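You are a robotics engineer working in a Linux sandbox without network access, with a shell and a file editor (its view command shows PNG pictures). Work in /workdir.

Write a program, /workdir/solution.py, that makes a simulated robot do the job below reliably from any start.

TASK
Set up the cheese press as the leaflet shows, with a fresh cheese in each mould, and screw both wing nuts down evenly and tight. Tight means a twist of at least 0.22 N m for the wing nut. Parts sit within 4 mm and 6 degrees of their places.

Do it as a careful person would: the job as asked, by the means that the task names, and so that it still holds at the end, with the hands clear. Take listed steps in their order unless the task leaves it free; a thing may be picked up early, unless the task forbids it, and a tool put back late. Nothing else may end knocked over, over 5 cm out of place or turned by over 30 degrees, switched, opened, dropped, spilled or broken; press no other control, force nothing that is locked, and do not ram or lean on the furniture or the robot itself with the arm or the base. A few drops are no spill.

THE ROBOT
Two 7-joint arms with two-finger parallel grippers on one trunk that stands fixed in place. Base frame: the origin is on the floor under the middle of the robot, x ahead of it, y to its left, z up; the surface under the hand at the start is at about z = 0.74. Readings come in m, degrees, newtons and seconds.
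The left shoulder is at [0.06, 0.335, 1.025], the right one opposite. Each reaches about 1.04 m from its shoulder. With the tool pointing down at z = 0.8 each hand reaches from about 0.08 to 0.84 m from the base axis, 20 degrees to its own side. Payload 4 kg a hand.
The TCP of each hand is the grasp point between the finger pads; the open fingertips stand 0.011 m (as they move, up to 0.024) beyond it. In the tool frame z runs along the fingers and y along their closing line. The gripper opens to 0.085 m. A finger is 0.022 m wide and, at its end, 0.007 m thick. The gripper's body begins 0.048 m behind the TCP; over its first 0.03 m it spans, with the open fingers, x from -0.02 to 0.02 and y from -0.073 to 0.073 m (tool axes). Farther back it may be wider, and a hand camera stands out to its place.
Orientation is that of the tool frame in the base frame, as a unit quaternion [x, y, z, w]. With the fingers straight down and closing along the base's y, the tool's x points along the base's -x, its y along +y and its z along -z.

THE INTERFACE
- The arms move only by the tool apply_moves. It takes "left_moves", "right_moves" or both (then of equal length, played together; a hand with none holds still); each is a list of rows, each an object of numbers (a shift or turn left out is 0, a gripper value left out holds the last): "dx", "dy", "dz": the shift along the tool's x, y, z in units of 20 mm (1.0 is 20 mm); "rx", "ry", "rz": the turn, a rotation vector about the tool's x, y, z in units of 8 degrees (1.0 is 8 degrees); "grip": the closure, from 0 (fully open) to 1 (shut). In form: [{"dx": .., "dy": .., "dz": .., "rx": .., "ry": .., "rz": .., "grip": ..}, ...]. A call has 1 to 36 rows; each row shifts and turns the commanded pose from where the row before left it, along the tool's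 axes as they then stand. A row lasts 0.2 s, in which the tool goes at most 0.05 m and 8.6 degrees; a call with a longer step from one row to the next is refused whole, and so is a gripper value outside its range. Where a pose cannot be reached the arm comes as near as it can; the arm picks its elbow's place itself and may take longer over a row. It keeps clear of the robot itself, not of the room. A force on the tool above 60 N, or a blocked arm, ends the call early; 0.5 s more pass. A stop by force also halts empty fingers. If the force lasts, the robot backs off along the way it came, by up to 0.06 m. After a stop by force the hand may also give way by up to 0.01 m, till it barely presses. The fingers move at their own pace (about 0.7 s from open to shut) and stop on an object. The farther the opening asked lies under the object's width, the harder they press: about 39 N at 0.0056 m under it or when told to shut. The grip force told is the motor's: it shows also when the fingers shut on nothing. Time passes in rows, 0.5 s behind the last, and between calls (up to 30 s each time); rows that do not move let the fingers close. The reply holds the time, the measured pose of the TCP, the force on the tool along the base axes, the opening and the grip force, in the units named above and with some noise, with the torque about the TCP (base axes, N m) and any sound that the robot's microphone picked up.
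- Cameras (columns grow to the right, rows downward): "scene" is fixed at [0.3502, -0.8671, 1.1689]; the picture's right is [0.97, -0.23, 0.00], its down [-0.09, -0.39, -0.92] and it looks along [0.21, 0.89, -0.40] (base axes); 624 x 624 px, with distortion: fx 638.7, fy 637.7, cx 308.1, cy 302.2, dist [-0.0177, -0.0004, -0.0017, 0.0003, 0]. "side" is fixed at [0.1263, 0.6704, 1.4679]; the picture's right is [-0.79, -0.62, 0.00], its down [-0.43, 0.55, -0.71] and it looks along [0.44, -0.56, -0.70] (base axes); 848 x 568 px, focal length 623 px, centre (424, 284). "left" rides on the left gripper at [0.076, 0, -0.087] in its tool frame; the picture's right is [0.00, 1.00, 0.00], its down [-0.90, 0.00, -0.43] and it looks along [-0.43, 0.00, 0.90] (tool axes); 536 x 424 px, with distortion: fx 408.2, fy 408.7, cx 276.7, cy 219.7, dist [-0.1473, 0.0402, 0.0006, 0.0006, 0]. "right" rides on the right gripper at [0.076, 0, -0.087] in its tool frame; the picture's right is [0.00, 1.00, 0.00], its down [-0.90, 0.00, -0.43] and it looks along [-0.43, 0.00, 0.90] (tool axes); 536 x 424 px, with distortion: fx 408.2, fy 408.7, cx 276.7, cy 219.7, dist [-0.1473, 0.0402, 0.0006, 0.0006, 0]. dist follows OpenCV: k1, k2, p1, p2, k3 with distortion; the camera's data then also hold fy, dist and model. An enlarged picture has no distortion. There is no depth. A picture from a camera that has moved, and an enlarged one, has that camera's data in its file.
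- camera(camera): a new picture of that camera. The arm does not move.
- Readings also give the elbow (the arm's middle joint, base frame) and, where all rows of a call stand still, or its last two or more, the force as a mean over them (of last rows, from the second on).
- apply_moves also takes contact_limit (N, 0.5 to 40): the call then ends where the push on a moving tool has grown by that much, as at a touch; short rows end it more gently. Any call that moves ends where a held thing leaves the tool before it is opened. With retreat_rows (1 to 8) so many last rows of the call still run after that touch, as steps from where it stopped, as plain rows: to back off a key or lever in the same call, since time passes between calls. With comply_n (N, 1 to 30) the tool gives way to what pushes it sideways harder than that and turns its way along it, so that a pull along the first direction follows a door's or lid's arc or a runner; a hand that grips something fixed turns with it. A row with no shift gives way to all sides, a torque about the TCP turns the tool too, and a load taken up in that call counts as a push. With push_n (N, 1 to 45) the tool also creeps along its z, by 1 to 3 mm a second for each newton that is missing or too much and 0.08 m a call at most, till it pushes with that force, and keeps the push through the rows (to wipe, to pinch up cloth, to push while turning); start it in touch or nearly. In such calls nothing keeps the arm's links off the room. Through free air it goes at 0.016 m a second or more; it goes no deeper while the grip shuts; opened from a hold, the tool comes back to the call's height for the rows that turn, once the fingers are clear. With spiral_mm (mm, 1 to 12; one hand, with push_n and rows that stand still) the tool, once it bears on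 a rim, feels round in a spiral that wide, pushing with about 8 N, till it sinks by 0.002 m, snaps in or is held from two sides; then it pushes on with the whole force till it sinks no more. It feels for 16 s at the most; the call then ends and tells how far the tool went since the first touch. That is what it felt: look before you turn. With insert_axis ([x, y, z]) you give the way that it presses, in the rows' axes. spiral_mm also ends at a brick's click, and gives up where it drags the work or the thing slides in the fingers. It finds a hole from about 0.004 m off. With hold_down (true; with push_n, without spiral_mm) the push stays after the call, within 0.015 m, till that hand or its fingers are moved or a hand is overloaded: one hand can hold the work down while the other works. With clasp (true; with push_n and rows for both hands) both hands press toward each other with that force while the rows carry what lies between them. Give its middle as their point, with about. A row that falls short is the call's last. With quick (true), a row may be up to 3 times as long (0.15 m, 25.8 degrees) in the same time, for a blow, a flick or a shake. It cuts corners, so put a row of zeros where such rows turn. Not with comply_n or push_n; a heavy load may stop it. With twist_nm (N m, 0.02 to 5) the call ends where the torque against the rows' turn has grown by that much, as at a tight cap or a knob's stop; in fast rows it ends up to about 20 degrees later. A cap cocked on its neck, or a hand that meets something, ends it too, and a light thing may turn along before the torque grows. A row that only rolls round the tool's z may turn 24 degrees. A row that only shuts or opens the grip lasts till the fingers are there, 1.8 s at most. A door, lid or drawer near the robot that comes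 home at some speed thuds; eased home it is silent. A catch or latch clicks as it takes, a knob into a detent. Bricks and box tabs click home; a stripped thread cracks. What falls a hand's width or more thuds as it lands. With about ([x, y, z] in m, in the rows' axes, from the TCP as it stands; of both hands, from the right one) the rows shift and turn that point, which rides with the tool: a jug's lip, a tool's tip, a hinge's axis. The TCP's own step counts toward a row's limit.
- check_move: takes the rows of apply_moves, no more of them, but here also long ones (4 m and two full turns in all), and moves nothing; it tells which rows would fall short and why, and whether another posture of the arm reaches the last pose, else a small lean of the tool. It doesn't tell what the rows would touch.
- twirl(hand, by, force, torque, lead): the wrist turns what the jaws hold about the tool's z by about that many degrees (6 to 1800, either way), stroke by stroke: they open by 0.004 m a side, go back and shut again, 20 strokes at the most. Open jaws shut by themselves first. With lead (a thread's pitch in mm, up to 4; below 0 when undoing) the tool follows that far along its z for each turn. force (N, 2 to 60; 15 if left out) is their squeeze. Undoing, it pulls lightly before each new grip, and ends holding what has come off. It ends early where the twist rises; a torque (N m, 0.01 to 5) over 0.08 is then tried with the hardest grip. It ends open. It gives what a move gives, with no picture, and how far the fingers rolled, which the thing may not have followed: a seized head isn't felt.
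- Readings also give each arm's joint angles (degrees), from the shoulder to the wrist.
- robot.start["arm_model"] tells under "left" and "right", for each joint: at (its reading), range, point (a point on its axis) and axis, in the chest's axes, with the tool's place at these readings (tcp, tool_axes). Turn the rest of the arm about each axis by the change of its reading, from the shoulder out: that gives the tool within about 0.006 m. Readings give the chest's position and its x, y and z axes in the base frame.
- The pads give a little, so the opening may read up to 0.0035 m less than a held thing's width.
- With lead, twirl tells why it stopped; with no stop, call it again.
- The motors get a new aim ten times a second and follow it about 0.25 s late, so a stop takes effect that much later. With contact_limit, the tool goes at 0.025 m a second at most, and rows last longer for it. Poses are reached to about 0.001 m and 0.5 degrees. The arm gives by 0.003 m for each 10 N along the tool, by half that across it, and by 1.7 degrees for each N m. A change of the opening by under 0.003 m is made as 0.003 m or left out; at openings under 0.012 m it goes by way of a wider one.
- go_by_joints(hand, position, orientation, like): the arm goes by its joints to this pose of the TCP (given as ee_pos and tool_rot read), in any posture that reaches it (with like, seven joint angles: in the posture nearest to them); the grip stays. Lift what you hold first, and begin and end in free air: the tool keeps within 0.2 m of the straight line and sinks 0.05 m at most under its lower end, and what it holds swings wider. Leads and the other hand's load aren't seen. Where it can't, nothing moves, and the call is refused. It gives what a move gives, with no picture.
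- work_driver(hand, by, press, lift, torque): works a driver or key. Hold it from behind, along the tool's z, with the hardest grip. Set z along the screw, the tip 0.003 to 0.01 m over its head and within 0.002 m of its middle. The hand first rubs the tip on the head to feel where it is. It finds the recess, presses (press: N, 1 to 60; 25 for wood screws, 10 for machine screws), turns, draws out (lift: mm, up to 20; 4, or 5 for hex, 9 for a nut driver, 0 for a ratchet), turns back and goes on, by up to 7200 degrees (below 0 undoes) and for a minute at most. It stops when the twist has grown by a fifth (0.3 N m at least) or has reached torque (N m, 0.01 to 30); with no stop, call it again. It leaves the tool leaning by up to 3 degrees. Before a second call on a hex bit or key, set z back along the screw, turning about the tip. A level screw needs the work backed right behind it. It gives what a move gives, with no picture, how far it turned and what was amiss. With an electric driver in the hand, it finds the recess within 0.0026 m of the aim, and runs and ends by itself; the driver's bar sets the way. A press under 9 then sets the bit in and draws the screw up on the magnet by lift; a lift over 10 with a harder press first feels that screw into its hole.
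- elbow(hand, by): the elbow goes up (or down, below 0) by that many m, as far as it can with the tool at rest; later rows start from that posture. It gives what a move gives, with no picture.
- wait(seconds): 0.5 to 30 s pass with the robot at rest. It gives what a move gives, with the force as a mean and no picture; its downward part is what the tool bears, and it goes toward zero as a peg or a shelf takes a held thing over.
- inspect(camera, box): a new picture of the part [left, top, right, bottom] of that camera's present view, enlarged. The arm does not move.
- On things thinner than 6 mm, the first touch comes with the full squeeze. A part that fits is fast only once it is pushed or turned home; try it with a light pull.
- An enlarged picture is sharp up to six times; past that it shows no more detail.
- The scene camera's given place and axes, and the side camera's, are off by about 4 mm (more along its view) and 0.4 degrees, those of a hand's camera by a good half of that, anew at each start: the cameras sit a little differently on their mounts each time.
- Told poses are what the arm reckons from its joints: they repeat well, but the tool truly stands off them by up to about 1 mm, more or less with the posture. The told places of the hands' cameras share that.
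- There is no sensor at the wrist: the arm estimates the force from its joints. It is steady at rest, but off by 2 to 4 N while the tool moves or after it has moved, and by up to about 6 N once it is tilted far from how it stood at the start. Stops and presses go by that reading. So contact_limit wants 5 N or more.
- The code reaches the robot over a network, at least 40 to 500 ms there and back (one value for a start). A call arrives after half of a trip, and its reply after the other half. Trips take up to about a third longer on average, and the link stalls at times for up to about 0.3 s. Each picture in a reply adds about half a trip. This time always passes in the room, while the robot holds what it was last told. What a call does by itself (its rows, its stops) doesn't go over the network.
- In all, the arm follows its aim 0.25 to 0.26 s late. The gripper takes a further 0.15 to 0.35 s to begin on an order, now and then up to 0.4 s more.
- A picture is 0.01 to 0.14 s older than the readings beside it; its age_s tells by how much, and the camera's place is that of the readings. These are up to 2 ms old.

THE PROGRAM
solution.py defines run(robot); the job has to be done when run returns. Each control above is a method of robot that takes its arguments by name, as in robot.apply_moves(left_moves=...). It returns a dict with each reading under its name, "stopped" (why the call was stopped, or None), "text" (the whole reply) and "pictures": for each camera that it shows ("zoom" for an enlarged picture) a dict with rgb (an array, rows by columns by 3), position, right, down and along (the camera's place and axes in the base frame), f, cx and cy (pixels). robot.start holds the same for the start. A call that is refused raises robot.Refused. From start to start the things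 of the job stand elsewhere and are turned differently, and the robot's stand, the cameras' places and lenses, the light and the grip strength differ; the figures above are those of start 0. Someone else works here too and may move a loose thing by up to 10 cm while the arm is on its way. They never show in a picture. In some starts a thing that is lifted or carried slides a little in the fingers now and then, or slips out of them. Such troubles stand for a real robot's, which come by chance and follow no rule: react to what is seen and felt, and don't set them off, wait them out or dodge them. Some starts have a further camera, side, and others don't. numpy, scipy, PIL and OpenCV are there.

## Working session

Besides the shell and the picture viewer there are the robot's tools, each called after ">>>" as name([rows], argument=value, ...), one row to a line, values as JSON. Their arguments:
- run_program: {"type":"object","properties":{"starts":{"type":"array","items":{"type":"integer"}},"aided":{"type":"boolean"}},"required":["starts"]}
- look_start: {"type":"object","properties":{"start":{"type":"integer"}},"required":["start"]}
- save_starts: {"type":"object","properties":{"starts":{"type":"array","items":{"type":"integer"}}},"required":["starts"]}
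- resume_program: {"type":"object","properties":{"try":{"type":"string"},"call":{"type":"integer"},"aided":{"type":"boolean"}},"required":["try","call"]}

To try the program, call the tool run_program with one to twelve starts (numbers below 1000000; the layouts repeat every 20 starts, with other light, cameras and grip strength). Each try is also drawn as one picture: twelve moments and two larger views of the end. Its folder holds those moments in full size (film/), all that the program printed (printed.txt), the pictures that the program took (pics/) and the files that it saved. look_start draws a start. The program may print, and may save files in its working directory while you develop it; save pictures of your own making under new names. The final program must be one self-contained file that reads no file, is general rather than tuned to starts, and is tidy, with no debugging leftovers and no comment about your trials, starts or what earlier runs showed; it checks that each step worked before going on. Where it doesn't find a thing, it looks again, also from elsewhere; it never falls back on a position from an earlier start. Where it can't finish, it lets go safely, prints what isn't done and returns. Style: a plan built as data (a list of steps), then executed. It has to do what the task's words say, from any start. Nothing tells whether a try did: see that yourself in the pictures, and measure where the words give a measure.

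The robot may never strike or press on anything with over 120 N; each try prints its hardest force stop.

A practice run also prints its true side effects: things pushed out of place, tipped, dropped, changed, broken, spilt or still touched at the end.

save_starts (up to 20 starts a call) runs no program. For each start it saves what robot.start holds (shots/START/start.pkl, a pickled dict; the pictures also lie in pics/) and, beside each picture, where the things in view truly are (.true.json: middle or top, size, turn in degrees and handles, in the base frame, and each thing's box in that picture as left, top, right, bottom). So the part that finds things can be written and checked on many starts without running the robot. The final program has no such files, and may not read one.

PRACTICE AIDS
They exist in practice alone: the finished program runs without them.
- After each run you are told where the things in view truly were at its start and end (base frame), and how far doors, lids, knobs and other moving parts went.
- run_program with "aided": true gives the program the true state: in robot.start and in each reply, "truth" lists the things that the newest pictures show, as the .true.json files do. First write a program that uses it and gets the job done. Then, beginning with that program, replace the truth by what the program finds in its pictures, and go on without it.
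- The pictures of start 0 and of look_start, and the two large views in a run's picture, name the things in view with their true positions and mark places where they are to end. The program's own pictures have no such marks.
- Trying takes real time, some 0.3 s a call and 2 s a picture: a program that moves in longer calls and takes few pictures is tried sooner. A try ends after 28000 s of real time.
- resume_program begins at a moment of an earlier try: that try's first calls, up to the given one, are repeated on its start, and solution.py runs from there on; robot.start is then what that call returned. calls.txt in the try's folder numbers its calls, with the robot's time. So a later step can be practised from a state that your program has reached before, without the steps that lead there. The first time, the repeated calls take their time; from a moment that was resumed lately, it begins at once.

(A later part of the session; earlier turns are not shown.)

>>> run_program(starts=[42,43,45,47,48,50,51,56,41,54,59,49], aided=true)

```text
start 42: the program ran to its end; ended at 1318 s after 602 calls; force stops 0; side effects: none; picture: runs/035_start42/film.png
truly, at the start (base frame, m): cheese press base middle [0.474, -0.035, 0.819], turned -96.0 degrees; whey pan middle [0.299, 0.045, 0.75], turned -90.0 degrees; draining board middle [0.307, -0.165, 0.758], turned 90.0 degrees; cheese mould middle [0.311, 0.257, 0.765], turned -106.0 degrees; fresh cheese middle [0.393, 0.357, 0.762], turned 109.0 degrees; follower middle [0.489, 0.19, 0.755], turned 48.0 degrees; pusher block middle [0.474, -0.408, 0.755], turned -87.0 degrees; washer middle [0.527, -0.241, 0.759], turned -113.0 degrees; cheese mould middle [0.276, 0.362, 0.765], turned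 90.0 degrees; fresh cheese middle [0.407, 0.279, 0.762], turned 85.0 degrees; follower middle [0.552, 0.284, 0.755], turned 106.0 degrees; pusher block middle [0.36, -0.302, 0.755], turned -19.0 degrees; washer middle [0.507, -0.287, 0.759], turned -113.0 degrees; crossbar middle [0.613, -0.092, 0.75], turned -95.0 degrees; wing nut middle [0.283, -0.335, 0.749], turned 80.0 degrees; wing nut middle [0.397, -0.414, 0.749], turned 42.0 degrees
truly, at the end (base frame, m): cheese press base middle [0.474, -0.035, 0.819], turned -96.0 degrees; whey pan middle [0.475, -0.034, 0.775], turned -96.0 degrees; draining board middle [0.475, -0.034, 0.787], turned 83.0 degrees; cheese mould middle [0.47, -0.079, 0.802], turned -71.0 degrees; fresh cheese middle [0.479, 0.011, 0.799], turned 103.0 degrees; follower middle [0.47, -0.079, 0.837], turned 11.0 degrees; pusher block middle [0.47, -0.079, 0.848], turned -35.0 degrees; washer middle [0.486, 0.08, 0.885], turned -78.0 degrees; cheese mould middle [0.479, 0.011, 0.802], turned 88.0 degrees; fresh cheese middle [0.471, -0.079, 0.799], turned 50.0 degrees; follower middle [0.479, 0.011, 0.837], turned 68.0 degrees; pusher block middle [0.479, 0.011, 0.848], turned 20.0 degrees; washer middle [0.463, -0.149, 0.885], turned -88.0 degrees; crossbar middle [0.475, -0.034, 0.873], turned -96.0 degrees; wing nut middle [0.462, -0.149, 0.899], turned 82.0 degrees; wing nut middle [0.486, 0.08, 0.899], turned 139.0 degrees
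fit the left follower: the follower stays 7.6 mm above its place
twist at the nuts: 0.24 N m, 0.23 N m
twist at the nuts: 0.57 N m, 0.73 N m
The press is set up and both wing nuts are tight.

start 43: the program ran to its end; ended at 1540 s after 580 calls; force stops 0; side effects: none; picture: runs/035_start43/film.png
truly, at the start (base frame, m): cheese press base middle [0.645, 0.058, 0.819], turned -104.0 degrees; whey pan middle [0.466, 0.171, 0.75], turned -89.0 degrees; draining board middle [0.478, -0.037, 0.758], turned -92.0 degrees; cheese mould middle [0.472, 0.335, 0.765], turned 106.0 degrees; fresh cheese middle [0.565, 0.324, 0.762], turned 105.0 degrees; follower middle [0.707, 0.282, 0.755], turned 134.0 degrees; pusher block middle [0.498, -0.275, 0.755], turned 63.0 degrees; washer middle [0.58, -0.184, 0.759], turned -104.0 degrees; cheese mould middle [0.411, 0.478, 0.765], turned -75.0 degrees; fresh cheese middle [0.552, 0.468, 0.762], turned -109.0 degrees; follower middle [0.718, 0.432, 0.755], turned -52.0 degrees; pusher block middle [0.484, -0.176, 0.755], turned -62.0 degrees; washer middle [0.568, -0.232, 0.759], turned -104.0 degrees; crossbar middle [0.528, -0.377, 0.75], turned -9.0 degrees; wing nut middle [0.816, -0.133, 0.749], turned -77.0 degrees; wing nut middle [0.751, -0.188, 0.749], turned -75.0 degrees
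truly, at the end (base frame, m): cheese press base middle [0.645, 0.058, 0.819], turned -104.0 degrees; whey pan middle [0.645, 0.057, 0.775], turned -104.0 degrees; draining board middle [0.645, 0.059, 0.787], turned -105.0 degrees; cheese mould middle [0.634, 0.015, 0.802], turned 151.0 degrees; fresh cheese middle [0.633, 0.014, 0.799], turned 41.0 degrees; follower middle [0.634, 0.015, 0.837], turned 73.0 degrees; pusher block middle [0.658, 0.102, 0.848], turned 45.0 degrees; washer middle [0.674, 0.17, 0.885], turned -102.0 degrees; cheese mould middle [0.657, 0.103, 0.802], turned -61.0 degrees; fresh cheese middle [0.656, 0.104, 0.799], turned 10.0 degrees; follower middle [0.658, 0.102, 0.837], turned -99.0 degrees; pusher block middle [0.635, 0.014, 0.848], turned -47.0 degrees; washer middle [0.618, -0.054, 0.885], turned -82.0 degrees; crossbar middle [0.646, 0.057, 0.873], turned -104.0 degrees; wing nut middle [0.618, -0.054, 0.898], turned -161.0 degrees; wing nut middle [0.673, 0.17, 0.899], turned 5.0 degrees
twist at the nuts: 0.34 N m, 0.35 N m
tighten both nuts: the left arm fell 8 mm short
twist at the nuts: 0.66 N m, 0.59 N m
The press is set up and both wing nuts are tight.

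start 45: the program ran to its end; ended at 757 s after 289 calls; force stops 0; side effects: none; picture: runs/035_start45/film.png
truly, at the start (base frame, m): cheese press base middle [0.558, -0.028, 0.819], turned -92.0 degrees; whey pan middle [0.388, 0.141, 0.75], turned -89.0 degrees; draining board middle [0.383, -0.116, 0.758], turned -75.0 degrees; cheese mould middle [0.548, 0.17, 0.765], turned 96.0 degrees; fresh cheese middle [0.64, 0.201, 0.762], turned 85.0 degrees; follower middle [0.433, 0.382, 0.755], turned -46.0 degrees; pusher block middle [0.398, -0.398, 0.755], turned -44.0 degrees; washer middle [0.409, -0.257, 0.759], turned -105.0 degrees; cheese mould middle [0.347, 0.289, 0.765], turned -84.0 degrees; fresh cheese middle [0.506, 0.279, 0.762], turned 66.0 degrees; follower middle [0.594, 0.352, 0.755], turned 125.0 degrees; pusher block middle [0.513, -0.327, 0.755], turned 165.0 degrees; washer middle [0.396, -0.305, 0.759], turned -105.0 degrees; crossbar middle [0.653, -0.361, 0.75], turned 56.0 degrees; wing nut middle [0.316, -0.292, 0.749], turned -77.0 degrees; wing nut middle [0.359, -0.489, 0.749], turned 80.0 degrees
truly, at the end (base frame, m): cheese press base middle [0.558, -0.028, 0.819], turned -92.0 degrees; whey pan middle [0.557, -0.03, 0.776], turned -91.0 degrees; draining board middle [0.557, -0.029, 0.788], turned -92.0 degrees; cheese mould middle [0.555, -0.075, 0.803], turned 78.0 degrees; fresh cheese middle [0.555, -0.075, 0.8], turned 56.0 degrees; follower middle [0.559, 0.016, 0.837], turned -15.0 degrees; pusher block middle [0.398, -0.398, 0.755], turned -44.0 degrees; washer middle [0.409, -0.257, 0.759], turned -105.0 degrees; cheese mould middle [0.559, 0.016, 0.803], turned -130.0 degrees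; fresh cheese middle [0.559, 0.016, 0.8], turned 36.0 degrees; follower middle [0.556, -0.076, 0.837], turned 83.0 degrees; pusher block middle [0.494, -0.236, 0.759], turned -106.0 degrees; washer middle [0.396, -0.305, 0.759], turned -105.0 degrees; crossbar middle [0.653, -0.361, 0.75], turned 56.0 degrees; wing nut middle [0.316, -0.292, 0.749], turned -77.0 degrees; wing nut middle [0.359, -0.489, 0.749], turned 80.0 degrees
fit the draining board: the draining board stays 5.9 mm above its place
fit the draining board: the draining board stays 8.3 mm above its place
fit the right pusher block: the pusher block slipped out of the fingers
Giving up: a pusher block is nowhere to be seen. Not done: fit the right pusher block; fit the left pusher block; fit the crossbar; fit the right washer; fit the left washer; fit the right wing nut; fit the left wing nut; run the right wing nut down; run the left wing nut down; draw both nuts snug; tighten both nuts; take the hands away

start 47: the program ran to its end; ended at 1414 s after 569 calls; force stops 0; side effects: none; picture: runs/035_start47/film.png
truly, at the start (base frame, m): cheese press base middle [0.694, 0.082, 0.819], turned -86.0 degrees; whey pan middle [0.512, 0.159, 0.75], turned -98.0 degrees; draining board middle [0.499, -0.07, 0.758], turned -80.0 degrees; cheese mould middle [0.439, 0.324, 0.765], turned -93.0 degrees; fresh cheese middle [0.596, 0.322, 0.762], turned -123.0 degrees; follower middle [0.469, 0.421, 0.755], turned 160.0 degrees; pusher block middle [0.493, -0.244, 0.755], turned 177.0 degrees; washer middle [0.595, -0.14, 0.759], turned -90.0 degrees; cheese mould middle [0.476, 0.517, 0.765], turned -149.0 degrees; fresh cheese middle [0.691, 0.311, 0.762], turned -113.0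 degrees; follower middle [0.583, 0.428, 0.755], turned 128.0 degrees; pusher block middle [0.66, -0.121, 0.755], turned 10.0 degrees; washer middle [0.595, -0.19, 0.759], turned -90.0 degrees; crossbar middle [0.8, -0.247, 0.75], turned -69.0 degrees; wing nut middle [0.628, -0.341, 0.749], turned -37.0 degrees; wing nut middle [0.603, -0.266, 0.749], turned -164.0 degrees
truly, at the end (base frame, m): cheese press base middle [0.693, 0.081, 0.819], turned -87.0 degrees; whey pan middle [0.692, 0.082, 0.776], turned -87.0 degrees; draining board middle [0.693, 0.083, 0.787], turned -87.0 degrees; cheese mould middle [0.696, 0.037, 0.802], turned -74.0 degrees; fresh cheese middle [0.697, 0.037, 0.799], turned 165.0 degrees; follower middle [0.696, 0.036, 0.837], turned 88.0 degrees; pusher block middle [0.69, 0.127, 0.848], turned -120.0 degrees; washer middle [0.688, 0.196, 0.886], turned -80.0 degrees; cheese mould middle [0.69, 0.129, 0.803], turned -161.0 degrees; fresh cheese middle [0.69, 0.13, 0.8], turned -140.0 degrees; follower middle [0.69, 0.128, 0.837], turned 99.0 degrees; pusher block middle [0.696, 0.035, 0.848], turned 58.0 degrees; washer middle [0.699, -0.034, 0.885], turned -118.0 degrees; crossbar middle [0.694, 0.081, 0.873], turned 93.0 degrees; wing nut middle [0.688, 0.196, 0.899], turned 76.0 degrees; wing nut middle [0.698, -0.034, 0.899], turned -115.0 degrees
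fit the left wing nut: the wing nut is not where it was
twist at the nuts: 0.24 N m, 0.56 N m
twist at the nuts: 0.71 N m, 0.60 N m
The press is set up and both wing nuts are tight.

start 48: the program ran to its end; ended at 1560 s after 612 calls; force stops 0; side effects: none; picture: runs/035_start48/film.png
truly, at the start (base frame, m): cheese press base middle [0.566, -0.047, 0.819], turned -91.0 degrees; whey pan middle [0.389, 0.075, 0.75], turned -88.0 degrees; draining board middle [0.417, -0.142, 0.758], turned -97.0 degrees; cheese mould middle [0.471, 0.374, 0.765], turned 168.0 degrees; fresh cheese middle [0.571, 0.375, 0.762], turned 151.0 degrees; follower middle [0.699, 0.075, 0.755], turned -3.0 degrees; pusher block middle [0.463, -0.321, 0.755], turned 146.0 degrees; washer middle [0.581, -0.259, 0.759], turned -103.0 degrees; cheese mould middle [0.376, 0.347, 0.765], turned -1.0 degrees; fresh cheese middle [0.471, 0.273, 0.762], turned -169.0 degrees; follower middle [0.59, 0.227, 0.755], turned 84.0 degrees; pusher block middle [0.745, -0.363, 0.755], turned -29.0 degrees; washer middle [0.57, -0.307, 0.759], turned -103.0 degrees; crossbar middle [0.695, -0.139, 0.75], turned 81.0 degrees; wing nut middle [0.373, -0.282, 0.749], turned 42.0 degrees; wing nut middle [0.376, -0.446, 0.749], turned 14.0 degrees
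truly, at the end (base frame, m): cheese press base middle [0.564, -0.047, 0.819], turned -91.0 degrees; whey pan middle [0.564, -0.047, 0.775], turned -91.0 degrees; draining board middle [0.563, -0.047, 0.787], turned -90.0 degrees; cheese mould middle [0.563, -0.001, 0.802], turned -162.0 degrees; fresh cheese middle [0.562, -0.002, 0.799], turned 163.0 degrees; follower middle [0.562, -0.001, 0.837], turned 27.0 degrees; pusher block middle [0.562, -0.091, 0.848], turned -174.0 degrees; washer middle [0.567, 0.068, 0.885], turned -117.0 degrees; cheese mould middle [0.562, -0.092, 0.802], turned 28.0 degrees; fresh cheese middle [0.563, -0.092, 0.799], turned 162.0 degrees; follower middle [0.562, -0.092, 0.837], turned 55.0 degrees; pusher block middle [0.563, -0.001, 0.848], turned 10.0 degrees; washer middle [0.563, -0.162, 0.885], turned -101.0 degrees; crossbar middle [0.564, -0.046, 0.873], turned 89.0 degrees; wing nut middle [0.562, -0.162, 0.899], turned 67.0 degrees; wing nut middle [0.566, 0.068, 0.899], turned -5.0 degrees
fit the right cheese: the cheese slipped out of the fingers
fit the left follower: the follower slipped out of the fingers
fit the left wing nut: the wing nut slipped out of the fingers
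twist at the nuts: 0.24 N m, 0.47 N m
twist at the nuts: 0.59 N m, 0.98 N m
The press is set up and both wing nuts are tight.

start 50: the program ran to its end; ended at 1382 s after 567 calls; force stops 0; side effects: none; picture: runs/035_start50/film.png
truly, at the start (base frame, m): cheese press base middle [0.461, 0.016, 0.819], turned -92.0 degrees; whey pan middle [0.297, 0.094, 0.75], turned -86.0 degrees; draining board middle [0.306, -0.156, 0.758], turned -91.0 degrees; cheese mould middle [0.291, 0.25, 0.765], turned -169.0 degrees; fresh cheese middle [0.589, 0.157, 0.762], turned -4.0 degrees; follower middle [0.545, 0.302, 0.755], turned -87.0 degrees; pusher block middle [0.376, -0.397, 0.755], turned -174.0 degrees; washer middle [0.433, -0.183, 0.759], turned -92.0 degrees; cheese mould middle [0.385, 0.269, 0.765], turned -97.0 degrees; fresh cheese middle [0.317, 0.442, 0.762], turned -127.0 degrees; follower middle [0.406, 0.427, 0.755], turned 21.0 degrees; pusher block middle [0.283, -0.331, 0.755], turned 173.0 degrees; washer middle [0.431, -0.233, 0.759], turned -92.0 degrees; crossbar middle [0.597, -0.16, 0.75], turned -99.0 degrees; wing nut middle [0.395, -0.329, 0.749], turned -120.0 degrees; wing nut middle [0.512, -0.204, 0.749], turned 11.0 degrees
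truly, at the end (base frame, m): cheese press base middle [0.461, 0.016, 0.819], turned -92.0 degrees; whey pan middle [0.462, 0.016, 0.775], turned -92.0 degrees; draining board middle [0.461, 0.017, 0.787], turned -92.0 degrees; cheese mould middle [0.463, 0.062, 0.802], turned 145.0 degrees; fresh cheese middle [0.459, -0.029, 0.799], turned -35.0 degrees; follower middle [0.46, -0.029, 0.837], turned -129.0 degrees; pusher block middle [0.46, -0.028, 0.848], turned -129.0 degrees; washer middle [0.466, 0.132, 0.885], turned -34.0 degrees; cheese mould middle [0.459, -0.029, 0.802], turned -143.0 degrees; fresh cheese middle [0.463, 0.062, 0.799], turned -159.0 degrees; follower middle [0.462, 0.062, 0.837], turned 34.0 degrees; pusher block middle [0.462, 0.061, 0.848], turned 170.0 degrees; washer middle [0.458, -0.098, 0.885], turned -86.0 degrees; crossbar middle [0.461, 0.017, 0.873], turned -92.0 degrees; wing nut middle [0.465, 0.131, 0.899], turned -111.0 degrees; wing nut middle [0.457, -0.098, 0.899], turned -99.0 degrees
fit the draining board: the draining board slipped out of the fingers
fit the right pusher block: the pusher block is not where it was
fit the left wing nut: the wing nut slipped out of the fingers
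twist at the nuts: 0.59 N m, 0.72 N m
twist at the nuts: 0.55 N m, 0.66 N m
The press is set up and both wing nuts are tight.

start 51: the program ran to its end; ended at 706 s after 354 calls; force stops 0; side effects: none; picture: runs/035_start51/film.png
truly, at the start (base frame, m): cheese press base middle [0.505, 0.063, 0.819], turned -89.0 degrees; whey pan middle [0.365, 0.159, 0.75], turned -90.0 degrees; draining board middle [0.37, -0.04, 0.758], turned -90.0 degrees; cheese mould middle [0.38, 0.329, 0.765], turned 79.0 degrees; fresh cheese middle [0.464, 0.28, 0.762], turned -160.0 degrees; follower middle [0.617, 0.263, 0.755], turned -171.0 degrees; pusher block middle [0.291, -0.075, 0.755], turned 1.0 degrees; washer middle [0.491, -0.185, 0.759], turned -99.0 degrees; cheese mould middle [0.375, 0.463, 0.765], turned 19.0 degrees; fresh cheese middle [0.497, 0.361, 0.762], turned 101.0 degrees; follower middle [0.594, 0.428, 0.755], turned -6.0 degrees; pusher block middle [0.336, -0.187, 0.755], turned 100.0 degrees; washer middle [0.483, -0.235, 0.759], turned -99.0 degrees; crossbar middle [0.762, -0.141, 0.75], turned 2.0 degrees; wing nut middle [0.537, -0.317, 0.749], turned -11.0 degrees; wing nut middle [0.416, -0.3, 0.749], turned 1.0 degrees
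truly, at the end (base frame, m): cheese press base middle [0.505, 0.063, 0.819], turned -90.0 degrees; whey pan middle [0.506, 0.062, 0.776], turned -91.0 degrees; draining board middle [0.505, 0.062, 0.788], turned -91.0 degrees; cheese mould middle [0.505, 0.017, 0.803], turned 47.0 degrees; fresh cheese middle [0.505, 0.018, 0.8], turned 170.0 degrees; follower middle [0.505, 0.017, 0.837], turned 146.0 degrees; pusher block middle [0.505, 0.017, 0.849], turned 1.0 degrees; washer middle [0.505, 0.178, 0.886], turned -53.0 degrees; cheese mould middle [0.506, 0.107, 0.803], turned 48.0 degrees; fresh cheese middle [0.505, 0.108, 0.8], turned 72.0 degrees; follower middle [0.506, 0.107, 0.837], turned -37.0 degrees; pusher block middle [0.506, 0.107, 0.849], turned 131.0 degrees; washer middle [0.505, -0.052, 0.886], turned -82.0 degrees; crossbar middle [0.505, 0.063, 0.874], turned 90.0 degrees; wing nut middle [0.355, -0.001, 0.751], turned 60.0 degrees; wing nut middle [0.506, -0.052, 0.906], turned 61.0 degrees
fit the draining board: the draining board is not where it was
fit the draining board: the draining board stays 4.4 mm above its place
fit the left wing nut: the left arm fell 30 mm short
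fit the left wing nut: the left arm fell 17 mm short
fit the left wing nut: the left arm fell 25 mm short
fit the left wing nut: the left arm fell 26 mm short
fit the left wing nut: the left arm fell 26 mm short
fit the left wing nut: the left arm fell 26 mm short
fit the left wing nut: the left arm fell 33 mm short
fit the left wing nut: the left arm fell 33 mm short
fit the left wing nut: the left arm fell 34 mm short
fit the left wing nut: the left arm fell 32 mm short
fit the left wing nut: the left arm fell 35 mm short
fit the left wing nut: the left arm fell 35 mm short
Giving up: it went wrong 12 times. Not done: fit the left wing nut; run the right wing nut down; run the left wing nut down; draw both nuts snug; tighten both nuts; take the hands away

start 56: the program ran to its end; ended at 1423 s after 585 calls; force stops 0; side effects: none; picture: runs/035_start56/film.png
truly, at the start (base frame, m): cheese press base middle [0.519, 0.002, 0.819], turned -95.0 degrees; whey pan middle [0.359, 0.103, 0.75], turned -89.0 degrees; draining board middle [0.37, -0.09, 0.758], turned -90.0 degrees; cheese mould middle [0.318, 0.291, 0.765], turned -81.0 degrees; fresh cheese middle [0.47, 0.414, 0.762], turned -119.0 degrees; follower middle [0.614, 0.239, 0.755], turned -121.0 degrees; pusher block middle [0.447, -0.229, 0.755], turned -144.0 degrees; washer middle [0.547, -0.22, 0.759], turned -67.0 degrees; cheese mould middle [0.366, 0.379, 0.765], turned 105.0 degrees; fresh cheese middle [0.41, 0.269, 0.762], turned -101.0 degrees; follower middle [0.589, 0.354, 0.755], turned -21.0 degrees; pusher block middle [0.459, -0.386, 0.755], turned -151.0 degrees; washer middle [0.566, -0.266, 0.759], turned -67.0 degrees; crossbar middle [0.658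, -0.305, 0.75], turned 88.0 degrees; wing nut middle [0.379, -0.456, 0.749], turned -125.0 degrees; wing nut middle [0.682, -0.125, 0.749], turned -51.0 degrees
truly, at the end (base frame, m): cheese press base middle [0.52, 0.002, 0.819], turned -95.0 degrees; whey pan middle [0.52, 0.003, 0.775], turned -95.0 degrees; draining board middle [0.519, 0.002, 0.787], turned -95.0 degrees; cheese mould middle [0.523, 0.047, 0.802], turned -126.0 degrees; fresh cheese middle [0.522, 0.048, 0.799], turned -97.0 degrees; follower middle [0.524, 0.046, 0.836], turned -171.0 degrees; pusher block middle [0.516, -0.044, 0.848], turned -119.0 degrees; washer middle [0.53, 0.117, 0.885], turned -14.0 degrees; cheese mould middle [0.515, -0.043, 0.802], turned 40.0 degrees; fresh cheese middle [0.515, -0.044, 0.799], turned -135.0 degrees; follower middle [0.516, -0.044, 0.837], turned -70.0 degrees; pusher block middle [0.524, 0.046, 0.847], turned -120.0 degrees; washer middle [0.51, -0.112, 0.885], turned -44.0 degrees; crossbar middle [0.52, 0.002, 0.873], turned 85.0 degrees; wing nut middle [0.53, 0.117, 0.899], turned -42.0 degrees; wing nut middle [0.509, -0.112, 0.899], turned -101.0 degrees
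fit the left follower: the follower stays 3.6 mm above its place
fit the left follower: the follower stays 5.5 mm above its place
fit the left wing nut: the wing nut stays 21.7 mm above its place
twist at the nuts: 0.24 N m, 0.25 N m
twist at the nuts: 0.62 N m, 0.56 N m
The press is set up and both wing nuts are tight.

start 41: the program ran to its end; ended at 1335 s after 555 calls; force stops 0; side effects: none; picture: runs/035_start41/film.png
truly, at the start (base frame, m): cheese press base middle [0.53, 0.068, 0.819], turned -88.0 degrees; whey pan middle [0.386, 0.236, 0.75], turned -89.0 degrees; draining board middle [0.36, -0.175, 0.758], turned 111.0 degrees; cheese mould middle [0.535, 0.296, 0.765], turned 172.0 degrees; fresh cheese middle [0.353, 0.467, 0.762], turned -154.0 degrees; follower middle [0.622, 0.306, 0.755], turned 160.0 degrees; pusher block middle [0.348, 0.057, 0.755], turned 130.0 degrees; washer middle [0.502, -0.131, 0.759], turned -80.0 degrees; cheese mould middle [0.669, 0.486, 0.765], turned -96.0 degrees; fresh cheese middle [0.444, 0.475, 0.762], turned -6.0 degrees; follower middle [0.488, 0.384, 0.755], turned -59.0 degrees; pusher block middle [0.648, -0.149, 0.755], turned 125.0 degrees; washer middle [0.511, -0.18, 0.759], turned -80.0 degrees; crossbar middle [0.74, -0.198, 0.75], turned 78.0 degrees; wing nut middle [0.566, -0.297, 0.749], turned 13.0 degrees; wing nut middle [0.486, -0.355, 0.749], turned -54.0 degrees
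truly, at the end (base frame, m): cheese press base middle [0.529, 0.068, 0.819], turned -88.0 degrees; whey pan middle [0.53, 0.067, 0.775], turned 92.0 degrees; draining board middle [0.53, 0.068, 0.787], turned 93.0 degrees; cheese mould middle [0.533, 0.022, 0.802], turned 115.0 degrees; fresh cheese middle [0.528, 0.114, 0.799], turned -152.0 degrees; follower middle [0.533, 0.022, 0.837], turned 119.0 degrees; pusher block middle [0.534, 0.022, 0.848], turned 133.0 degrees; washer middle [0.526, 0.183, 0.885], turned 9.0 degrees; cheese mould middle [0.528, 0.114, 0.802], turned -63.0 degrees; fresh cheese middle [0.531, 0.022, 0.799], turned -3.0 degrees; follower middle [0.528, 0.115, 0.837], turned -86.0 degrees; pusher block middle [0.528, 0.116, 0.848], turned 157.0 degrees; washer middle [0.535, -0.046, 0.885], turned -83.0 degrees; crossbar middle [0.53, 0.068, 0.873], turned -88.0 degrees; wing nut middle [0.534, -0.047, 0.899], turned 95.0 degrees; wing nut middle [0.525, 0.183, 0.899], turned 158.0 degrees
fit the whey pan: the whey pan stays 5.6 mm above its place
twist at the nuts: 0.68 N m, 0.62 N m
twist at the nuts: 0.59 N m, 0.63 N m
The press is set up and both wing nuts are tight.

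start 54: the program ran to its end; ended at 1358 s after 562 calls; force stops 0; side effects: none; picture: runs/035_start54/film.png
truly, at the start (base frame, m): cheese press base middle [0.611, -0.036, 0.819], turned -88.0 degrees; whey pan middle [0.45, 0.108, 0.75], turned -100.0 degrees; draining board middle [0.457, -0.122, 0.758], turned -86.0 degrees; cheese mould middle [0.569, 0.187, 0.765], turned 65.0 degrees; fresh cheese middle [0.57, 0.403, 0.762], turned -109.0 degrees; follower middle [0.689, 0.203, 0.755], turned 2.0 degrees; pusher block middle [0.746, -0.349, 0.755], turned -58.0 degrees; washer middle [0.57, -0.241, 0.759], turned -105.0 degrees; cheese mould middle [0.441, 0.347, 0.765], turned -56.0 degrees; fresh cheese middle [0.536, 0.285, 0.762], turned 173.0 degrees; follower middle [0.705, 0.346, 0.755], turned 151.0 degrees; pusher block middle [0.648, -0.398, 0.755], turned 52.0 degrees; washer middle [0.557, -0.29, 0.759], turned -105.0 degrees; crossbar middle [0.743, -0.144, 0.75], turned 96.0 degrees; wing nut middle [0.455, -0.299, 0.749], turned -19.0 degrees; wing nut middle [0.821, -0.189, 0.749], turned 103.0 degrees
truly, at the end (base frame, m): cheese press base middle [0.611, -0.037, 0.819], turned -88.0 degrees; whey pan middle [0.61, -0.037, 0.775], turned -88.0 degrees; draining board middle [0.611, -0.037, 0.787], turned -88.0 degrees; cheese mould middle [0.612, -0.083, 0.802], turned 32.0 degrees; fresh cheese middle [0.609, 0.009, 0.799], turned -104.0 degrees; follower middle [0.611, 0.009, 0.837], turned -11.0 degrees; pusher block middle [0.611, 0.009, 0.848], turned -25.0 degrees; washer middle [0.609, 0.078, 0.885], turned -52.0 degrees; cheese mould middle [0.61, 0.009, 0.802], turned -113.0 degrees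; fresh cheese middle [0.611, -0.083, 0.799], turned 98.0 degrees; follower middle [0.613, -0.082, 0.837], turned 78.0 degrees; pusher block middle [0.614, -0.082, 0.848], turned 94.0 degrees; washer middle [0.615, -0.151, 0.885], turned -94.0 degrees; crossbar middle [0.613, -0.036, 0.873], turned -88.0 degrees; wing nut middle [0.615, -0.152, 0.898], turned -172.0 degrees; wing nut middle [0.608, 0.078, 0.899], turned 166.0 degrees
twist at the nuts: 0.29 N m, 0.31 N m
twist at the nuts: 0.70 N m, 0.66 N m
The press is set up and both wing nuts are tight.

start 59: the program ran to its end; ended at 1550 s after 564 calls; force stops 0; side effects: none; picture: runs/035_start59/film.png
truly, at the start (base frame, m): cheese press base middle [0.512, 0.06, 0.819], turned -92.0 degrees; whey pan middle [0.343, 0.154, 0.75], turned -89.0 degrees; draining board middle [0.37, -0.04, 0.758], turned -90.0 degrees; cheese mould middle [0.333, 0.337, 0.765], turned 63.0 degrees; fresh cheese middle [0.425, 0.415, 0.762], turned 165.0 degrees; follower middle [0.648, 0.044, 0.755], turned -137.0 degrees; pusher block middle [0.309, -0.167, 0.755], turned -174.0 degrees; washer middle [0.467, -0.18, 0.759], turned -95.0 degrees; cheese mould middle [0.638, 0.268, 0.765], turned 160.0 degrees; fresh cheese middle [0.662, 0.367, 0.762], turned 164.0 degrees; follower middle [0.443, 0.498, 0.755], turned -16.0 degrees; pusher block middle [0.538, -0.132, 0.755], turned 145.0 degrees; washer middle [0.462, -0.23, 0.759], turned -95.0 degrees; crossbar middle [0.683, -0.21, 0.75], turned -81.0 degrees; wing nut middle [0.373, -0.299, 0.749], turned -147.0 degrees; wing nut middle [0.523, -0.405, 0.749], turned -51.0 degrees
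truly, at the end (base frame, m): cheese press base middle [0.513, 0.06, 0.819], turned -92.0 degrees; whey pan middle [0.513, 0.059, 0.775], turned -92.0 degrees; draining board middle [0.512, 0.059, 0.787], turned -92.0 degrees; cheese mould middle [0.515, 0.105, 0.802], turned 17.0 degrees; fresh cheese middle [0.51, 0.013, 0.799], turned 101.0 degrees; follower middle [0.512, 0.014, 0.837], turned -140.0 degrees; pusher block middle [0.515, 0.104, 0.848], turned -145.0 degrees; washer middle [0.518, 0.175, 0.885], turned -70.0 degrees; cheese mould middle [0.511, 0.013, 0.802], turned 129.0 degrees; fresh cheese middle [0.514, 0.104, 0.799], turned 133.0 degrees; follower middle [0.515, 0.104, 0.837], turned 26.0 degrees; pusher block middle [0.513, 0.014, 0.848], turned 157.0 degrees; washer middle [0.509, -0.055, 0.885], turned -89.0 degrees; crossbar middle [0.514, 0.061, 0.873], turned -92.0 degrees; wing nut middle [0.508, -0.055, 0.898], turned 51.0 degrees; wing nut middle [0.517, 0.175, 0.899], turned 163.0 degrees
fit the right follower: the follower is not where it was
twist at the nuts: 0.33 N m, 0.33 N m
twist at the nuts: 0.68 N m, 0.59 N m
The press is set up and both wing nuts are tight.

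start 49: the program ran to its end; ended at 105 s after 42 calls; force stops 0; side effects: cp pan is still touched; picture: runs/035_start49/film.png
truly, at the start (base frame, m): cheese press base middle [0.514, -0.035, 0.819], turned 97.0 degrees; whey pan middle [0.354, 0.06, 0.75], turned -95.0 degrees; draining board middle [0.32, -0.14, 0.758], turned -90.0 degrees; cheese mould middle [0.331, 0.201, 0.765], turned -91.0 degrees; fresh cheese middle [0.289, 0.327, 0.762], turned -38.0 degrees; follower middle [0.53, 0.202, 0.755], turned 145.0 degrees; pusher block middle [0.327, -0.277, 0.755], turned 177.0 degrees; washer middle [0.448, -0.242, 0.759], turned -78.0 degrees; cheese mould middle [0.415, 0.393, 0.765], turned -136.0 degrees; fresh cheese middle [0.422, 0.26, 0.762], turned 16.0 degrees; follower middle [0.509, 0.312, 0.755], turned 104.0 degrees; pusher block middle [0.528, -0.375, 0.755], turned -124.0 degrees; washer middle [0.459, -0.29, 0.759], turned -78.0 degrees; crossbar middle [0.649, -0.404, 0.75], turned 92.0 degrees; wing nut middle [0.269, -0.352, 0.749], turned 173.0 degrees; wing nut middle [0.36, -0.492, 0.749], turned 147.0 degrees
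truly, at the end (base frame, m): cheese press base middle [0.514, -0.035, 0.819], turned 97.0 degrees; whey pan middle [0.513, -0.036, 0.816], turned -83.0 degrees; draining board middle [0.32, -0.14, 0.758], turned -90.0 degrees; cheese mould middle [0.331, 0.201, 0.765], turned -91.0 degrees; fresh cheese middle [0.289, 0.327, 0.762], turned -38.0 degrees; follower middle [0.53, 0.202, 0.755], turned 145.0 degrees; pusher block middle [0.327, -0.277, 0.755], turned 177.0 degrees; washer middle [0.448, -0.242, 0.759], turned -78.0 degrees; cheese mould middle [0.415, 0.393, 0.765], turned -136.0 degrees; fresh cheese middle [0.422, 0.26, 0.762], turned 16.0 degrees; follower middle [0.509, 0.312, 0.755], turned 104.0 degrees; pusher block middle [0.528, -0.375, 0.755], turned -124.0 degrees; washer middle [0.459, -0.29, 0.759], turned -78.0 degrees; crossbar middle [0.649, -0.404, 0.75], turned 92.0 degrees; wing nut middle [0.269, -0.352, 0.749], turned 173.0 degrees; wing nut middle [0.36, -0.492, 0.749], turned 147.0 degrees
fit the whey pan: the whey pan stays 16.9 mm above its place
Giving up: there is no room to put the whey pan down. Not done: fit the whey pan; fit the draining board; fit the right mould; fit the left mould; fit the right cheese; fit the left cheese; fit the right follower; fit the left follower; fit the right pusher block; fit the left pusher block; fit the crossbar; fit the right washer; fit the left washer; fit the right wing nut; fit the left wing nut; run the right wing nut down; run the left wing nut down; draw both nuts snug; tighten both nuts; take the hands away
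```

```bash
cd /workdir; cut -c1-220 runs/035_start49/log.txt; echo; sed -n '/DONE 14/,$p' runs/035_start51/log.txt | cut -c1-420 | head -40
```

```text
3 3s    #0 calibrate pads q 0.91 seen 0.66 doubt 0.30 dist 116 moved (3.0 -0.5 -1.0) (0.0 0.0 0.0) 
5 4s    #1 calibrate pads q 0.87 seen 0.99 doubt 0.23 dist 116 moved (3.0 -0.5 -0.6) (0.0 0.0 0.0) 
8 8s    #2 calibrate pads q 0.95 seen 0.57 doubt 0.32 dist 115 moved (3.1 -0.6 -3.8) (0.0 0.0 0.0) 
10 9s    #3 calibrate pads q 0.92 seen 0.95 doubt 0.22 dist 115 moved (3.0 -0.6 -3.3) (0.0 0.0 0.0) 
28 47s  stock base:(-1.2 0.9 0.5) leafle:) crossb:(-1.6 1.5 0.0) whey p:(0.7 0.4 0.0) draini:(-0.8 1.0 -0.5) mould:(0.7 -1.4 0.0) cheese:(0.7 -0.8 1.0) follow:(0.8 -0.9 -0.5) pusher:(-0.5 0.5 0.0) washer:(-0.6 1.2 0.0) w
28 47s DONE 0 find the parts cpu 37
28 47s  pick whey pan left cost 0.4 (399 36 771) yaw 85 lean 0 -> (561 -49 797) yaw 97 lean 0 fine
31 84s    #12 locate whey pan q 0.62 seen 0.57 doubt 0.17 dist 200 moved (-1.0 -0.5 0.0) (0.0 0.0 0.5) err(-0.2 -0.1 0.0) dyaw 0.6 tilt 0.0/0
32 88s    feel off (-0.3 0.1 -0.4) rot (0.2 0.1 -0.0) F [ 1.3 -0.5  3.3]
35 92s    held 0.0029 29.7
37 96s    #13 check_hold whey pan q 0.69 seen 0.24 doubt 0.78 dist 156 moved (-0.6 1.5 0.4) (0.7 0.1 -0.2) err(-1.8 0.9 6.9) dyaw -0.3 tilt 0.8/5
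37 96s    #13 check_hold whey pan q 0.79 seen 0.20 doubt 1.06 dist 156 moved (-0.7 2.1 5.4) (3.1 0.4 -0.2) err(-1.8 1.0 11.9) dyaw -0.2 tilt 3.2/5
37 96s    #13 locate base q 0.58 seen 0.40 doubt 0.20 dist 312 moved (-0.6 -0.6 0.0) (0.0 0.0 0.5) err(-1.7 0.3 0.5) dyaw 0.3 tilt 0.0/0
39 100s    #14 check_hold whey pan q 0.64 seen 0.20 doubt 0.86 dist 154 moved (0.0 -0.6 0.2) (0.1 0.0 0.1) err(-1.0 0.5 9.8) dyaw 0.4 tilt 0.7/4
39 100s    #14 check_hold whey pan q 0.68 seen 0.23 doubt 1.31 dist 154 moved (0.1 0.3 1.0) (3.3 0.4 -0.0) err(-0.9 0.8 10.6) dyaw 0.3 tilt 3.9/4
39 100s    #14 locate base q 0.49 seen 0.14 doubt 0.44 dist 188 moved (0.7 0.9 0.0) (0.0 0.0 -0.6) err(-1.0 1.2 0.5) dyaw -0.3 tilt 0.0/0
39 100s    #14 locate base q 0.50 seen 0.14 doubt 0.48 dist 188 moved (0.1 0.8 0.0) (0.0 0.0 -0.0) err(-1.6 1.1 0.5) dyaw 0.3 tilt 0.0/0
39 100s    #14 locate base q 0.53 seen 0.56 doubt 0.18 dist 312 moved (-0.6 -0.9 0.0) (0.0 0.0 0.6) err(-1.6 0.3 0.5) dyaw 0.3 tilt 0.0/0
40 103s    stop stopped in row 8 (left hand): CONTACT F [-0.7, 1.5, 2.7] Tz 0.23
40 103s    feel off (-0.5 0.0 8.6) rot (0.3 0.4 0.1) F [-0.7  1.5  2.7]
41 103s    #15 check_hold whey pan q 0.57 seen 0.20 doubt 1.15 dist 153 moved (0.2 -0.5 0.0) (0.1 0.0 -0.0) err(-1.3 0.4 8.3) dyaw 0.4 tilt 0.5/0
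41 103s    #15 check_hold whey pan q 0.64 seen 0.23 doubt 1.24 dist 153 moved (0.1 0.3 3.2) (2.9 0.4 -0.0) err(-1.3 0.6 11.5) dyaw 0.4 tilt 3.2/0
41 103s TROUBLE Trouble the whey pan stays 16.9 mm above its place

304 600s DONE 14 fit the right wing nut cpu 92
304 600s  pick wing nut right cost 21.3 (534 -325 762) yaw -102 lean 0 -> (327 -5 762) yaw -120 lean 0 table
306 607s    #86 locate wing nut q 0.73 seen 0.56 doubt 0.43 dist 167 moved (1.9 0.2 0.0) (-0.3 -1.4 1.5) err(0.8 -2.4 0.0) dyaw 0.5 tilt 90.0/90
306 607s    #86 locate wing nut q 0.33 seen 0.56 doubt 0.26 dist 164 moved (-0.8 -0.6 0.0) (-0.0 0.0 7.8) err(-0.8 -3.3 -1.7) dyaw 6.7 tilt 119.5/90
307 611s    feel off (-0.4 -0.1 -0.3) rot (-0.1 -0.1 -0.3) F [1.1 0.9 1.7]
310 616s    held 0.0476 38.1
312 619s    #87 check_hold wing nut q 0.73 seen 0.49 doubt 0.55 dist 117 moved (0.1 0.5 -0.4) (0.3 1.0 0.5) err(1.1 -1.2 -0.6) dyaw -0.4 tilt 90.0/90
312 619s    #87 check_hold wing nut q 0.73 seen 0.48 doubt 0.71 dist 117 moved (0.0 0.5 -0.6) (0.2 1.2 0.5) err(1.0 -1.3 -0.7) dyaw -0.4 tilt 89.8/90
313 624s    feel off (0.9 0.7 0.6) rot (0.0 0.3 -0.2) F [ 2.3 -0.3  0.4]
314 624s    #88 check_hold wing nut q 0.77 seen 0.49 doubt 0.56 dist 117 moved (0.1 0.1 0.2) (-0.1 -0.2 -0.0) err(1.2 -1.3 0.3) dyaw -0.2 tilt 89.8/90
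314 624s    #88 check_hold wing nut q 0.78 seen 0.48 doubt 0.73 dist 117 moved (0.3 0.4 0.8) (-0.3 -0.4 0.0) err(1.3 -1.0 0.8) dyaw -0.2 tilt 89.8/90
316 627s  pick wing nut left cost 12.2 (328 -4 762) yaw 60 lean 0 -> (355 -47 766) yaw 90 lean 62 table
319 636s    #89 locate wing nut q 0.74 seen 0.69 doubt 0.28 dist 181 moved (-3.9 1.4 0.0) (-8.4 -14.3 -0.2) err(-0.2 -0.2 -0.0) dyaw -0.5 tilt 90.0/90
319 636s    #89 locate wing nut q 0.49 seen 0.46 doubt 0.27 dist 177 moved (-4.5 3.8 0.0) (0.0 -0.0 5.8) err(0.2 1.8 -1.7) dyaw 5.5 tilt 119.5/90
320 641s    feel off (0.1 0.4 -0.7) rot (-0.0 0.3 0.2) F [-0.5 -1.9 -0.3]
323 646s    held 0.0468 36.8
325 650s    #90 check_hold wing nut q 0.67 seen 0.59 doubt 0.64 dist 135 moved (0.2 -0.1 -0.9) (-0.8 -5.8 11.7) err(-0.7 -1.2 0.9) dyaw -2.3 tilt 27.3/27
325 650s    #90 check_hold wing nut q 0.80 seen 0.57 doubt 0.79 dist 135 moved (0.4 -0.7 -2.1) (-2.1 -8.4 13.7) err(-0.9 -1.6 -0.2) dyaw -0.1 tilt 26.3/27
326 655s    feel off (0.1 -0.1 -0.9) rot (0.1 -0.1 -0.1) F [-2.4 -2.8 -0.1]
327 655s    #91 check_hold wing nut q 0.79 seen 0.63 doubt 0.53 dist 137 moved (0.2 0.2 0.6) (0.2 -0.2 0.2) err(-1.2 -0.8 -0.4) dyaw 0.0 tilt 28.2/29
327 655s    #91 check_hold wing nut q 0.80 seen 0.63 doubt 0.67 dist 137 moved (0.4 0.4 1.2) (0.1 -0.7 0.5) err(-1.1 -0.6 0.3) dyaw 0.3 tilt 28.1/29
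329 658s  pick wing nut left cost 0.2 (355 -50 766) yaw 90 lean 0 -> (506 177 921) yaw -135 lean 0 fine
331 663s    #92 locate wing nut q 0.80 seen 0.69 doubt 0.14 dist 181 moved (0.5 1.6 0.0) (0.0 0.0 0.4) err(-0.2 -0.3 0.5) dyaw 0.5 tilt 0.0/0
332 667s    feel off (-0.3 -0.4 -0.3) rot (0.0 -0.2 -0.3) F [ 0.4 -2.   0.1]
335 672s    held 0.0476 38.2
336 677s    short: h: 0.0601 right_finger_force: 0.1 right_joint angles: [-81.5, 25.1, -88.7, 97.7, 25.4, 82.5, -10.8] right_elbow: [0.0741, -0.503, 1.408] left joints allow a turn about the tool's z of: [360.0, 0.0] chest position: [-0.0001, 0.0, 1.0248] chest axes: [[1.0, 0.0, 0.0], [0.0, 1.0, 0.0], [0.0, 0.0, 1.0]]
336 677s TROUBLE Trouble the left arm fell 30 mm short
337 678s    short: h: 0.0601 right_finger_force: 0.0 right_joint angles: [-81.5, 25.1, -88.7, 97.7, 25.4, 82.5, -10.8] right_elbow: [0.0741, -0.503, 1.408] left joints allow a turn about the tool's z of: [360.0, 0.0] chest position: [-0.0001, 0.0, 1.0248] chest axes: [[1.0, 0.0, 0.0], [0.0, 1.0, 0.0], [0.0, 0.0, 1.0]]
337 678s TROUBLE Trouble the left arm fell 17 mm short
338 680s    short: h: 0.0601 right_finger_force: 0.1 right_joint angles: [-81.5, 25.1, -88.7, 97.7, 25.4, 82.5, -10.8] right_elbow: [0.0741, -0.503, 1.408] left joints allow a turn about the tool's z of: [360.0, 0.0] chest position: [-0.0001, 0.0, 1.0248] chest axes: [[1.0, 0.0, 0.0], [0.0, 1.0, 0.0], [0.0, 0.0, 1.0]]
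338 680s TROUBLE Trouble the left arm fell 25 mm short
339 681s    short: h: 0.0601 right_finger_force: 0.1 right_joint angles: [-81.5, 25.1, -88.7, 97.7, 25.4, 82.5, -10.8] right_elbow: [0.0741, -0.503, 1.408] left joints allow a turn about the tool's z of: [360.0, 0.0] chest position: [-0.0001, 0.0, 1.0248] chest axes: [[1.0, 0.0, 0.0], [0.0, 1.0, 0.0], [0.0, 0.0, 1.0]]
339 681s TROUBLE Trouble the left arm fell 26 mm short
340 682s    short: h: 0.0601 right_finger_force: 0.1 right_joint angles: [-81.5, 25.1, -88.7, 97.7, 25.4, 82.5, -10.8] right_elbow: [0.0741, -0.503, 1.408] left joints allow a turn about the tool's z of: [360.0, 0.0] chest position: [-0.0001, 0.0, 1.0248] chest axes: [[1.0, 0.0, 0.0], [0.0, 1.0, 0.0], [0.0, 0.0, 1.0]]
340 682s TROUBLE Trouble the left arm fell 26 mm short
341 683s    short: h: 0.0601 right_finger_force: 0.0 right_joint angles: [-81.5, 25.1, -88.7, 97.7, 25.4, 82.5, -10.8] right_elbow: [0.0741, -0.503, 1.408] left joints allow a turn about the tool's z of: [360.0, 0.0] chest position: [-0.0001, 0.0, 1.0248] chest axes: [[1.0, 0.0, 0.0], [0.0, 1.0, 0.0], [0.0, 0.0, 1.0]]
341 683s TROUBLE Trouble the left arm fell 26 mm short
342 684s    short: h: 0.0601 right_finger_force: 0.0 right_joint angles: [-81.5, 25.1, -88.7, 97.7, 25.4, 82.5, -10.8] right_elbow: [0.0741, -0.503, 1.408] left joints allow a turn about the tool's z of: [360.0, 0.0] chest position: [-0.0001, 0.0, 1.0248] chest axes: [[1.0, 0.0, 0.0], [0.0, 1.0, 0.0], [0.0, 0.0, 1.0]]
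342 684s TROUBLE Trouble the left arm fell 33 mm short
343 685s    short: h: 0.0601 right_finger_force: 0.1 right_joint angles: [-81.5, 25.1, -88.7, 97.7, 25.4, 82.5, -10.8] right_elbow: [0.0741, -0.503, 1.408] left joints allow a turn about the tool's z of: [360.0, 0.0] chest position: [-0.0001, 0.0, 1.0248] chest axes: [[1.0, 0.0, 0.0], [0.0, 1.0, 0.0], [0.0, 0.0, 1.0]]
```

```bash
cd /workdir; sed -n '/DONE 8/,$p' runs/035_start45/log.txt | cut -c1-260; cat dev/pv.py dev/sv.py
```

```text
171 384s DONE 8 fit the left follower cpu 57
171 384s  pick pusher block right cost 0.0 (510 -329 773) yaw 180 lean 0 -> (556 -76 867) yaw -135 lean 0 fine
174 394s    #52 locate pusher block q 0.68 seen 1.06 doubt 0.14 dist 181 moved (2.2 2.3 0.0) (0.0 0.0 0.0) err(-0.7 0.5 0.0) tilt 0.0/0
175 398s    feel off (0.0 0.2 -0.5) rot (-0.1 0.1 -0.2) F [ 1.4 -1.2  0.8]
178 403s    held 0.0367 26.1
179 406s    stop stopped in row 9 (right hand): the held thing left the tool F [1.3, -2.0, -1.3] Tz 0.01
179 406s TROUBLE Slipped the pusher block slipped out of the fingers
187 419s  stray 3 pusher block truly (494 -236 759) tilt 90 | 0.40 e126 t16a | 0.39 e93 t7a | 0.39 e113 t23a cpu 15
191 444s  stray 2 pusher block truly (494 -236 759) tilt 90 | 0.33 e97 t70a | 0.29 e123 t94a | 0.28 e123 t98a cpu 5
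195 459s  stray 2 pusher block truly (494 -236 759) tilt 90 | 0.31 e84 t81a | 0.29 e75 t104a | 0.28 e93 t61a cpu 4
213 499s  stock
213 499s  stray 8 pusher block truly (494 -236 759) tilt 90 | 0.52 e706 t92a | 0.28 e902 t64a | 0.28 e977 t63a cpu 16
218 527s  stray 2 pusher block truly (494 -236 759) tilt 90 | 0.23 e752 t74a | 0.18 e729 t18a | 0.16 e755 t15a cpu 3
222 542s  stray 2 pusher block truly (494 -236 759) tilt 90 | 0.27 e841 t83a | 0.26 e917 t98a | 0.26 e863 t96a cpu 4
226 557s  stray 2 pusher block truly (494 -236 759) tilt 90 | 0.23 e982 t98a | 0.15 e965 t57a | 0.12 e955 t59a cpu 4
243 595s  stock
243 595s  stray 8 pusher block truly (494 -236 759) tilt 90 | 0.34 e9 t60a | 0.33 e115 t35a | 0.28 e735 t89a cpu 17
247 621s  stray 2 pusher block truly (494 -236 759) tilt 90 | 0.28 e6 t59a | 0.26 e5 t88a | 0.24 e29 t102a cpu 5
251 635s  stray 2 pusher block truly (494 -236 759) tilt 90 | 0.28 e94 t63a | 0.27 e103 t73a | 0.26 e96 t69a cpu 4
256 652s  stray 2 pusher block truly (494 -236 759) tilt 90 | 0.38 e722 t99a | 0.28 e785 t87a | 0.20 e718 t23a cpu 4
256 652s    #87 examine pusher block q 0.37 seen 1.19 doubt 1.53 dist 329 moved (-0.1 -0.1 0.0) (-0.2 -0.0 0.3) err(131.0 709.6 2.5) tilt 99.6/90
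256 652s    #87 examine pusher block q 0.38 seen 1.19 doubt 1.43 dist 329 moved (-0.1 -0.1 -0.2) (-0.3 0.0 0.2) err(131.0 709.5 2.4) tilt 99.3/90
273 690s  stock
273 690s  stray 8 pusher block truly (494 -236 759) tilt 90 | 0.35 e760 t64a | 0.34 e100 t36a | 0.34 e802 t107a cpu 15
278 717s  stray 2 pusher block truly (494 -236 759) tilt 90 | 0.13 e807 t16a | 0.12 e760 t12a | 0.12 e711 t30a cpu 3
283 733s  stray 2 pusher block truly (494 -236 759) tilt 90 | 0.30 e118 t82a | 0.30 e92 t89a | 0.29 e77 t95a cpu 4
288 750s  stray 2 pusher block truly (494 -236 759) tilt 90 | 0.29 e823 t102a | 0.27 e801 t96a | 0.25 e765 t90a cpu 3
# whole pictures by fit number:  pv.py run N N ...
exec(open('/workdir/dev/fits.py').read())
F=fits(sys.argv[1]); ims=[cv2.imread([d for d in F if d['n']==int(n)][0]['file']) for n in sys.argv[2:]]
while len(ims)%3: ims.append(ims[0]*0)
cv2.imwrite('/workdir/dev/m1.png',np.vstack([np.hstack(ims[i:i+3]) for i in range(0,len(ims),3)]))
# montage of close looks after strays:  sv.py run:N ...
exec(open('/workdir/dev/fits.py').read())
ims=[]
for a in sys.argv[1:]:
    run,n=a.split(':'); F=[d for d in fits(run) if d['n']==int(n)]
    d=F[0]; print(a,d['who'],d['truth'])
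    ims.append(np.hstack(crop(d,[(d['shape'],d['fit'].pose,(0,255,0))],half=90,k=2)))
while len(ims)%2: ims.append(ims[0]*0)
cv2.imwrite('/workdir/dev/m1.png',np.vstack([np.hstack(ims[i:i+2]) for i in range(0,len(ims),2)]))
```

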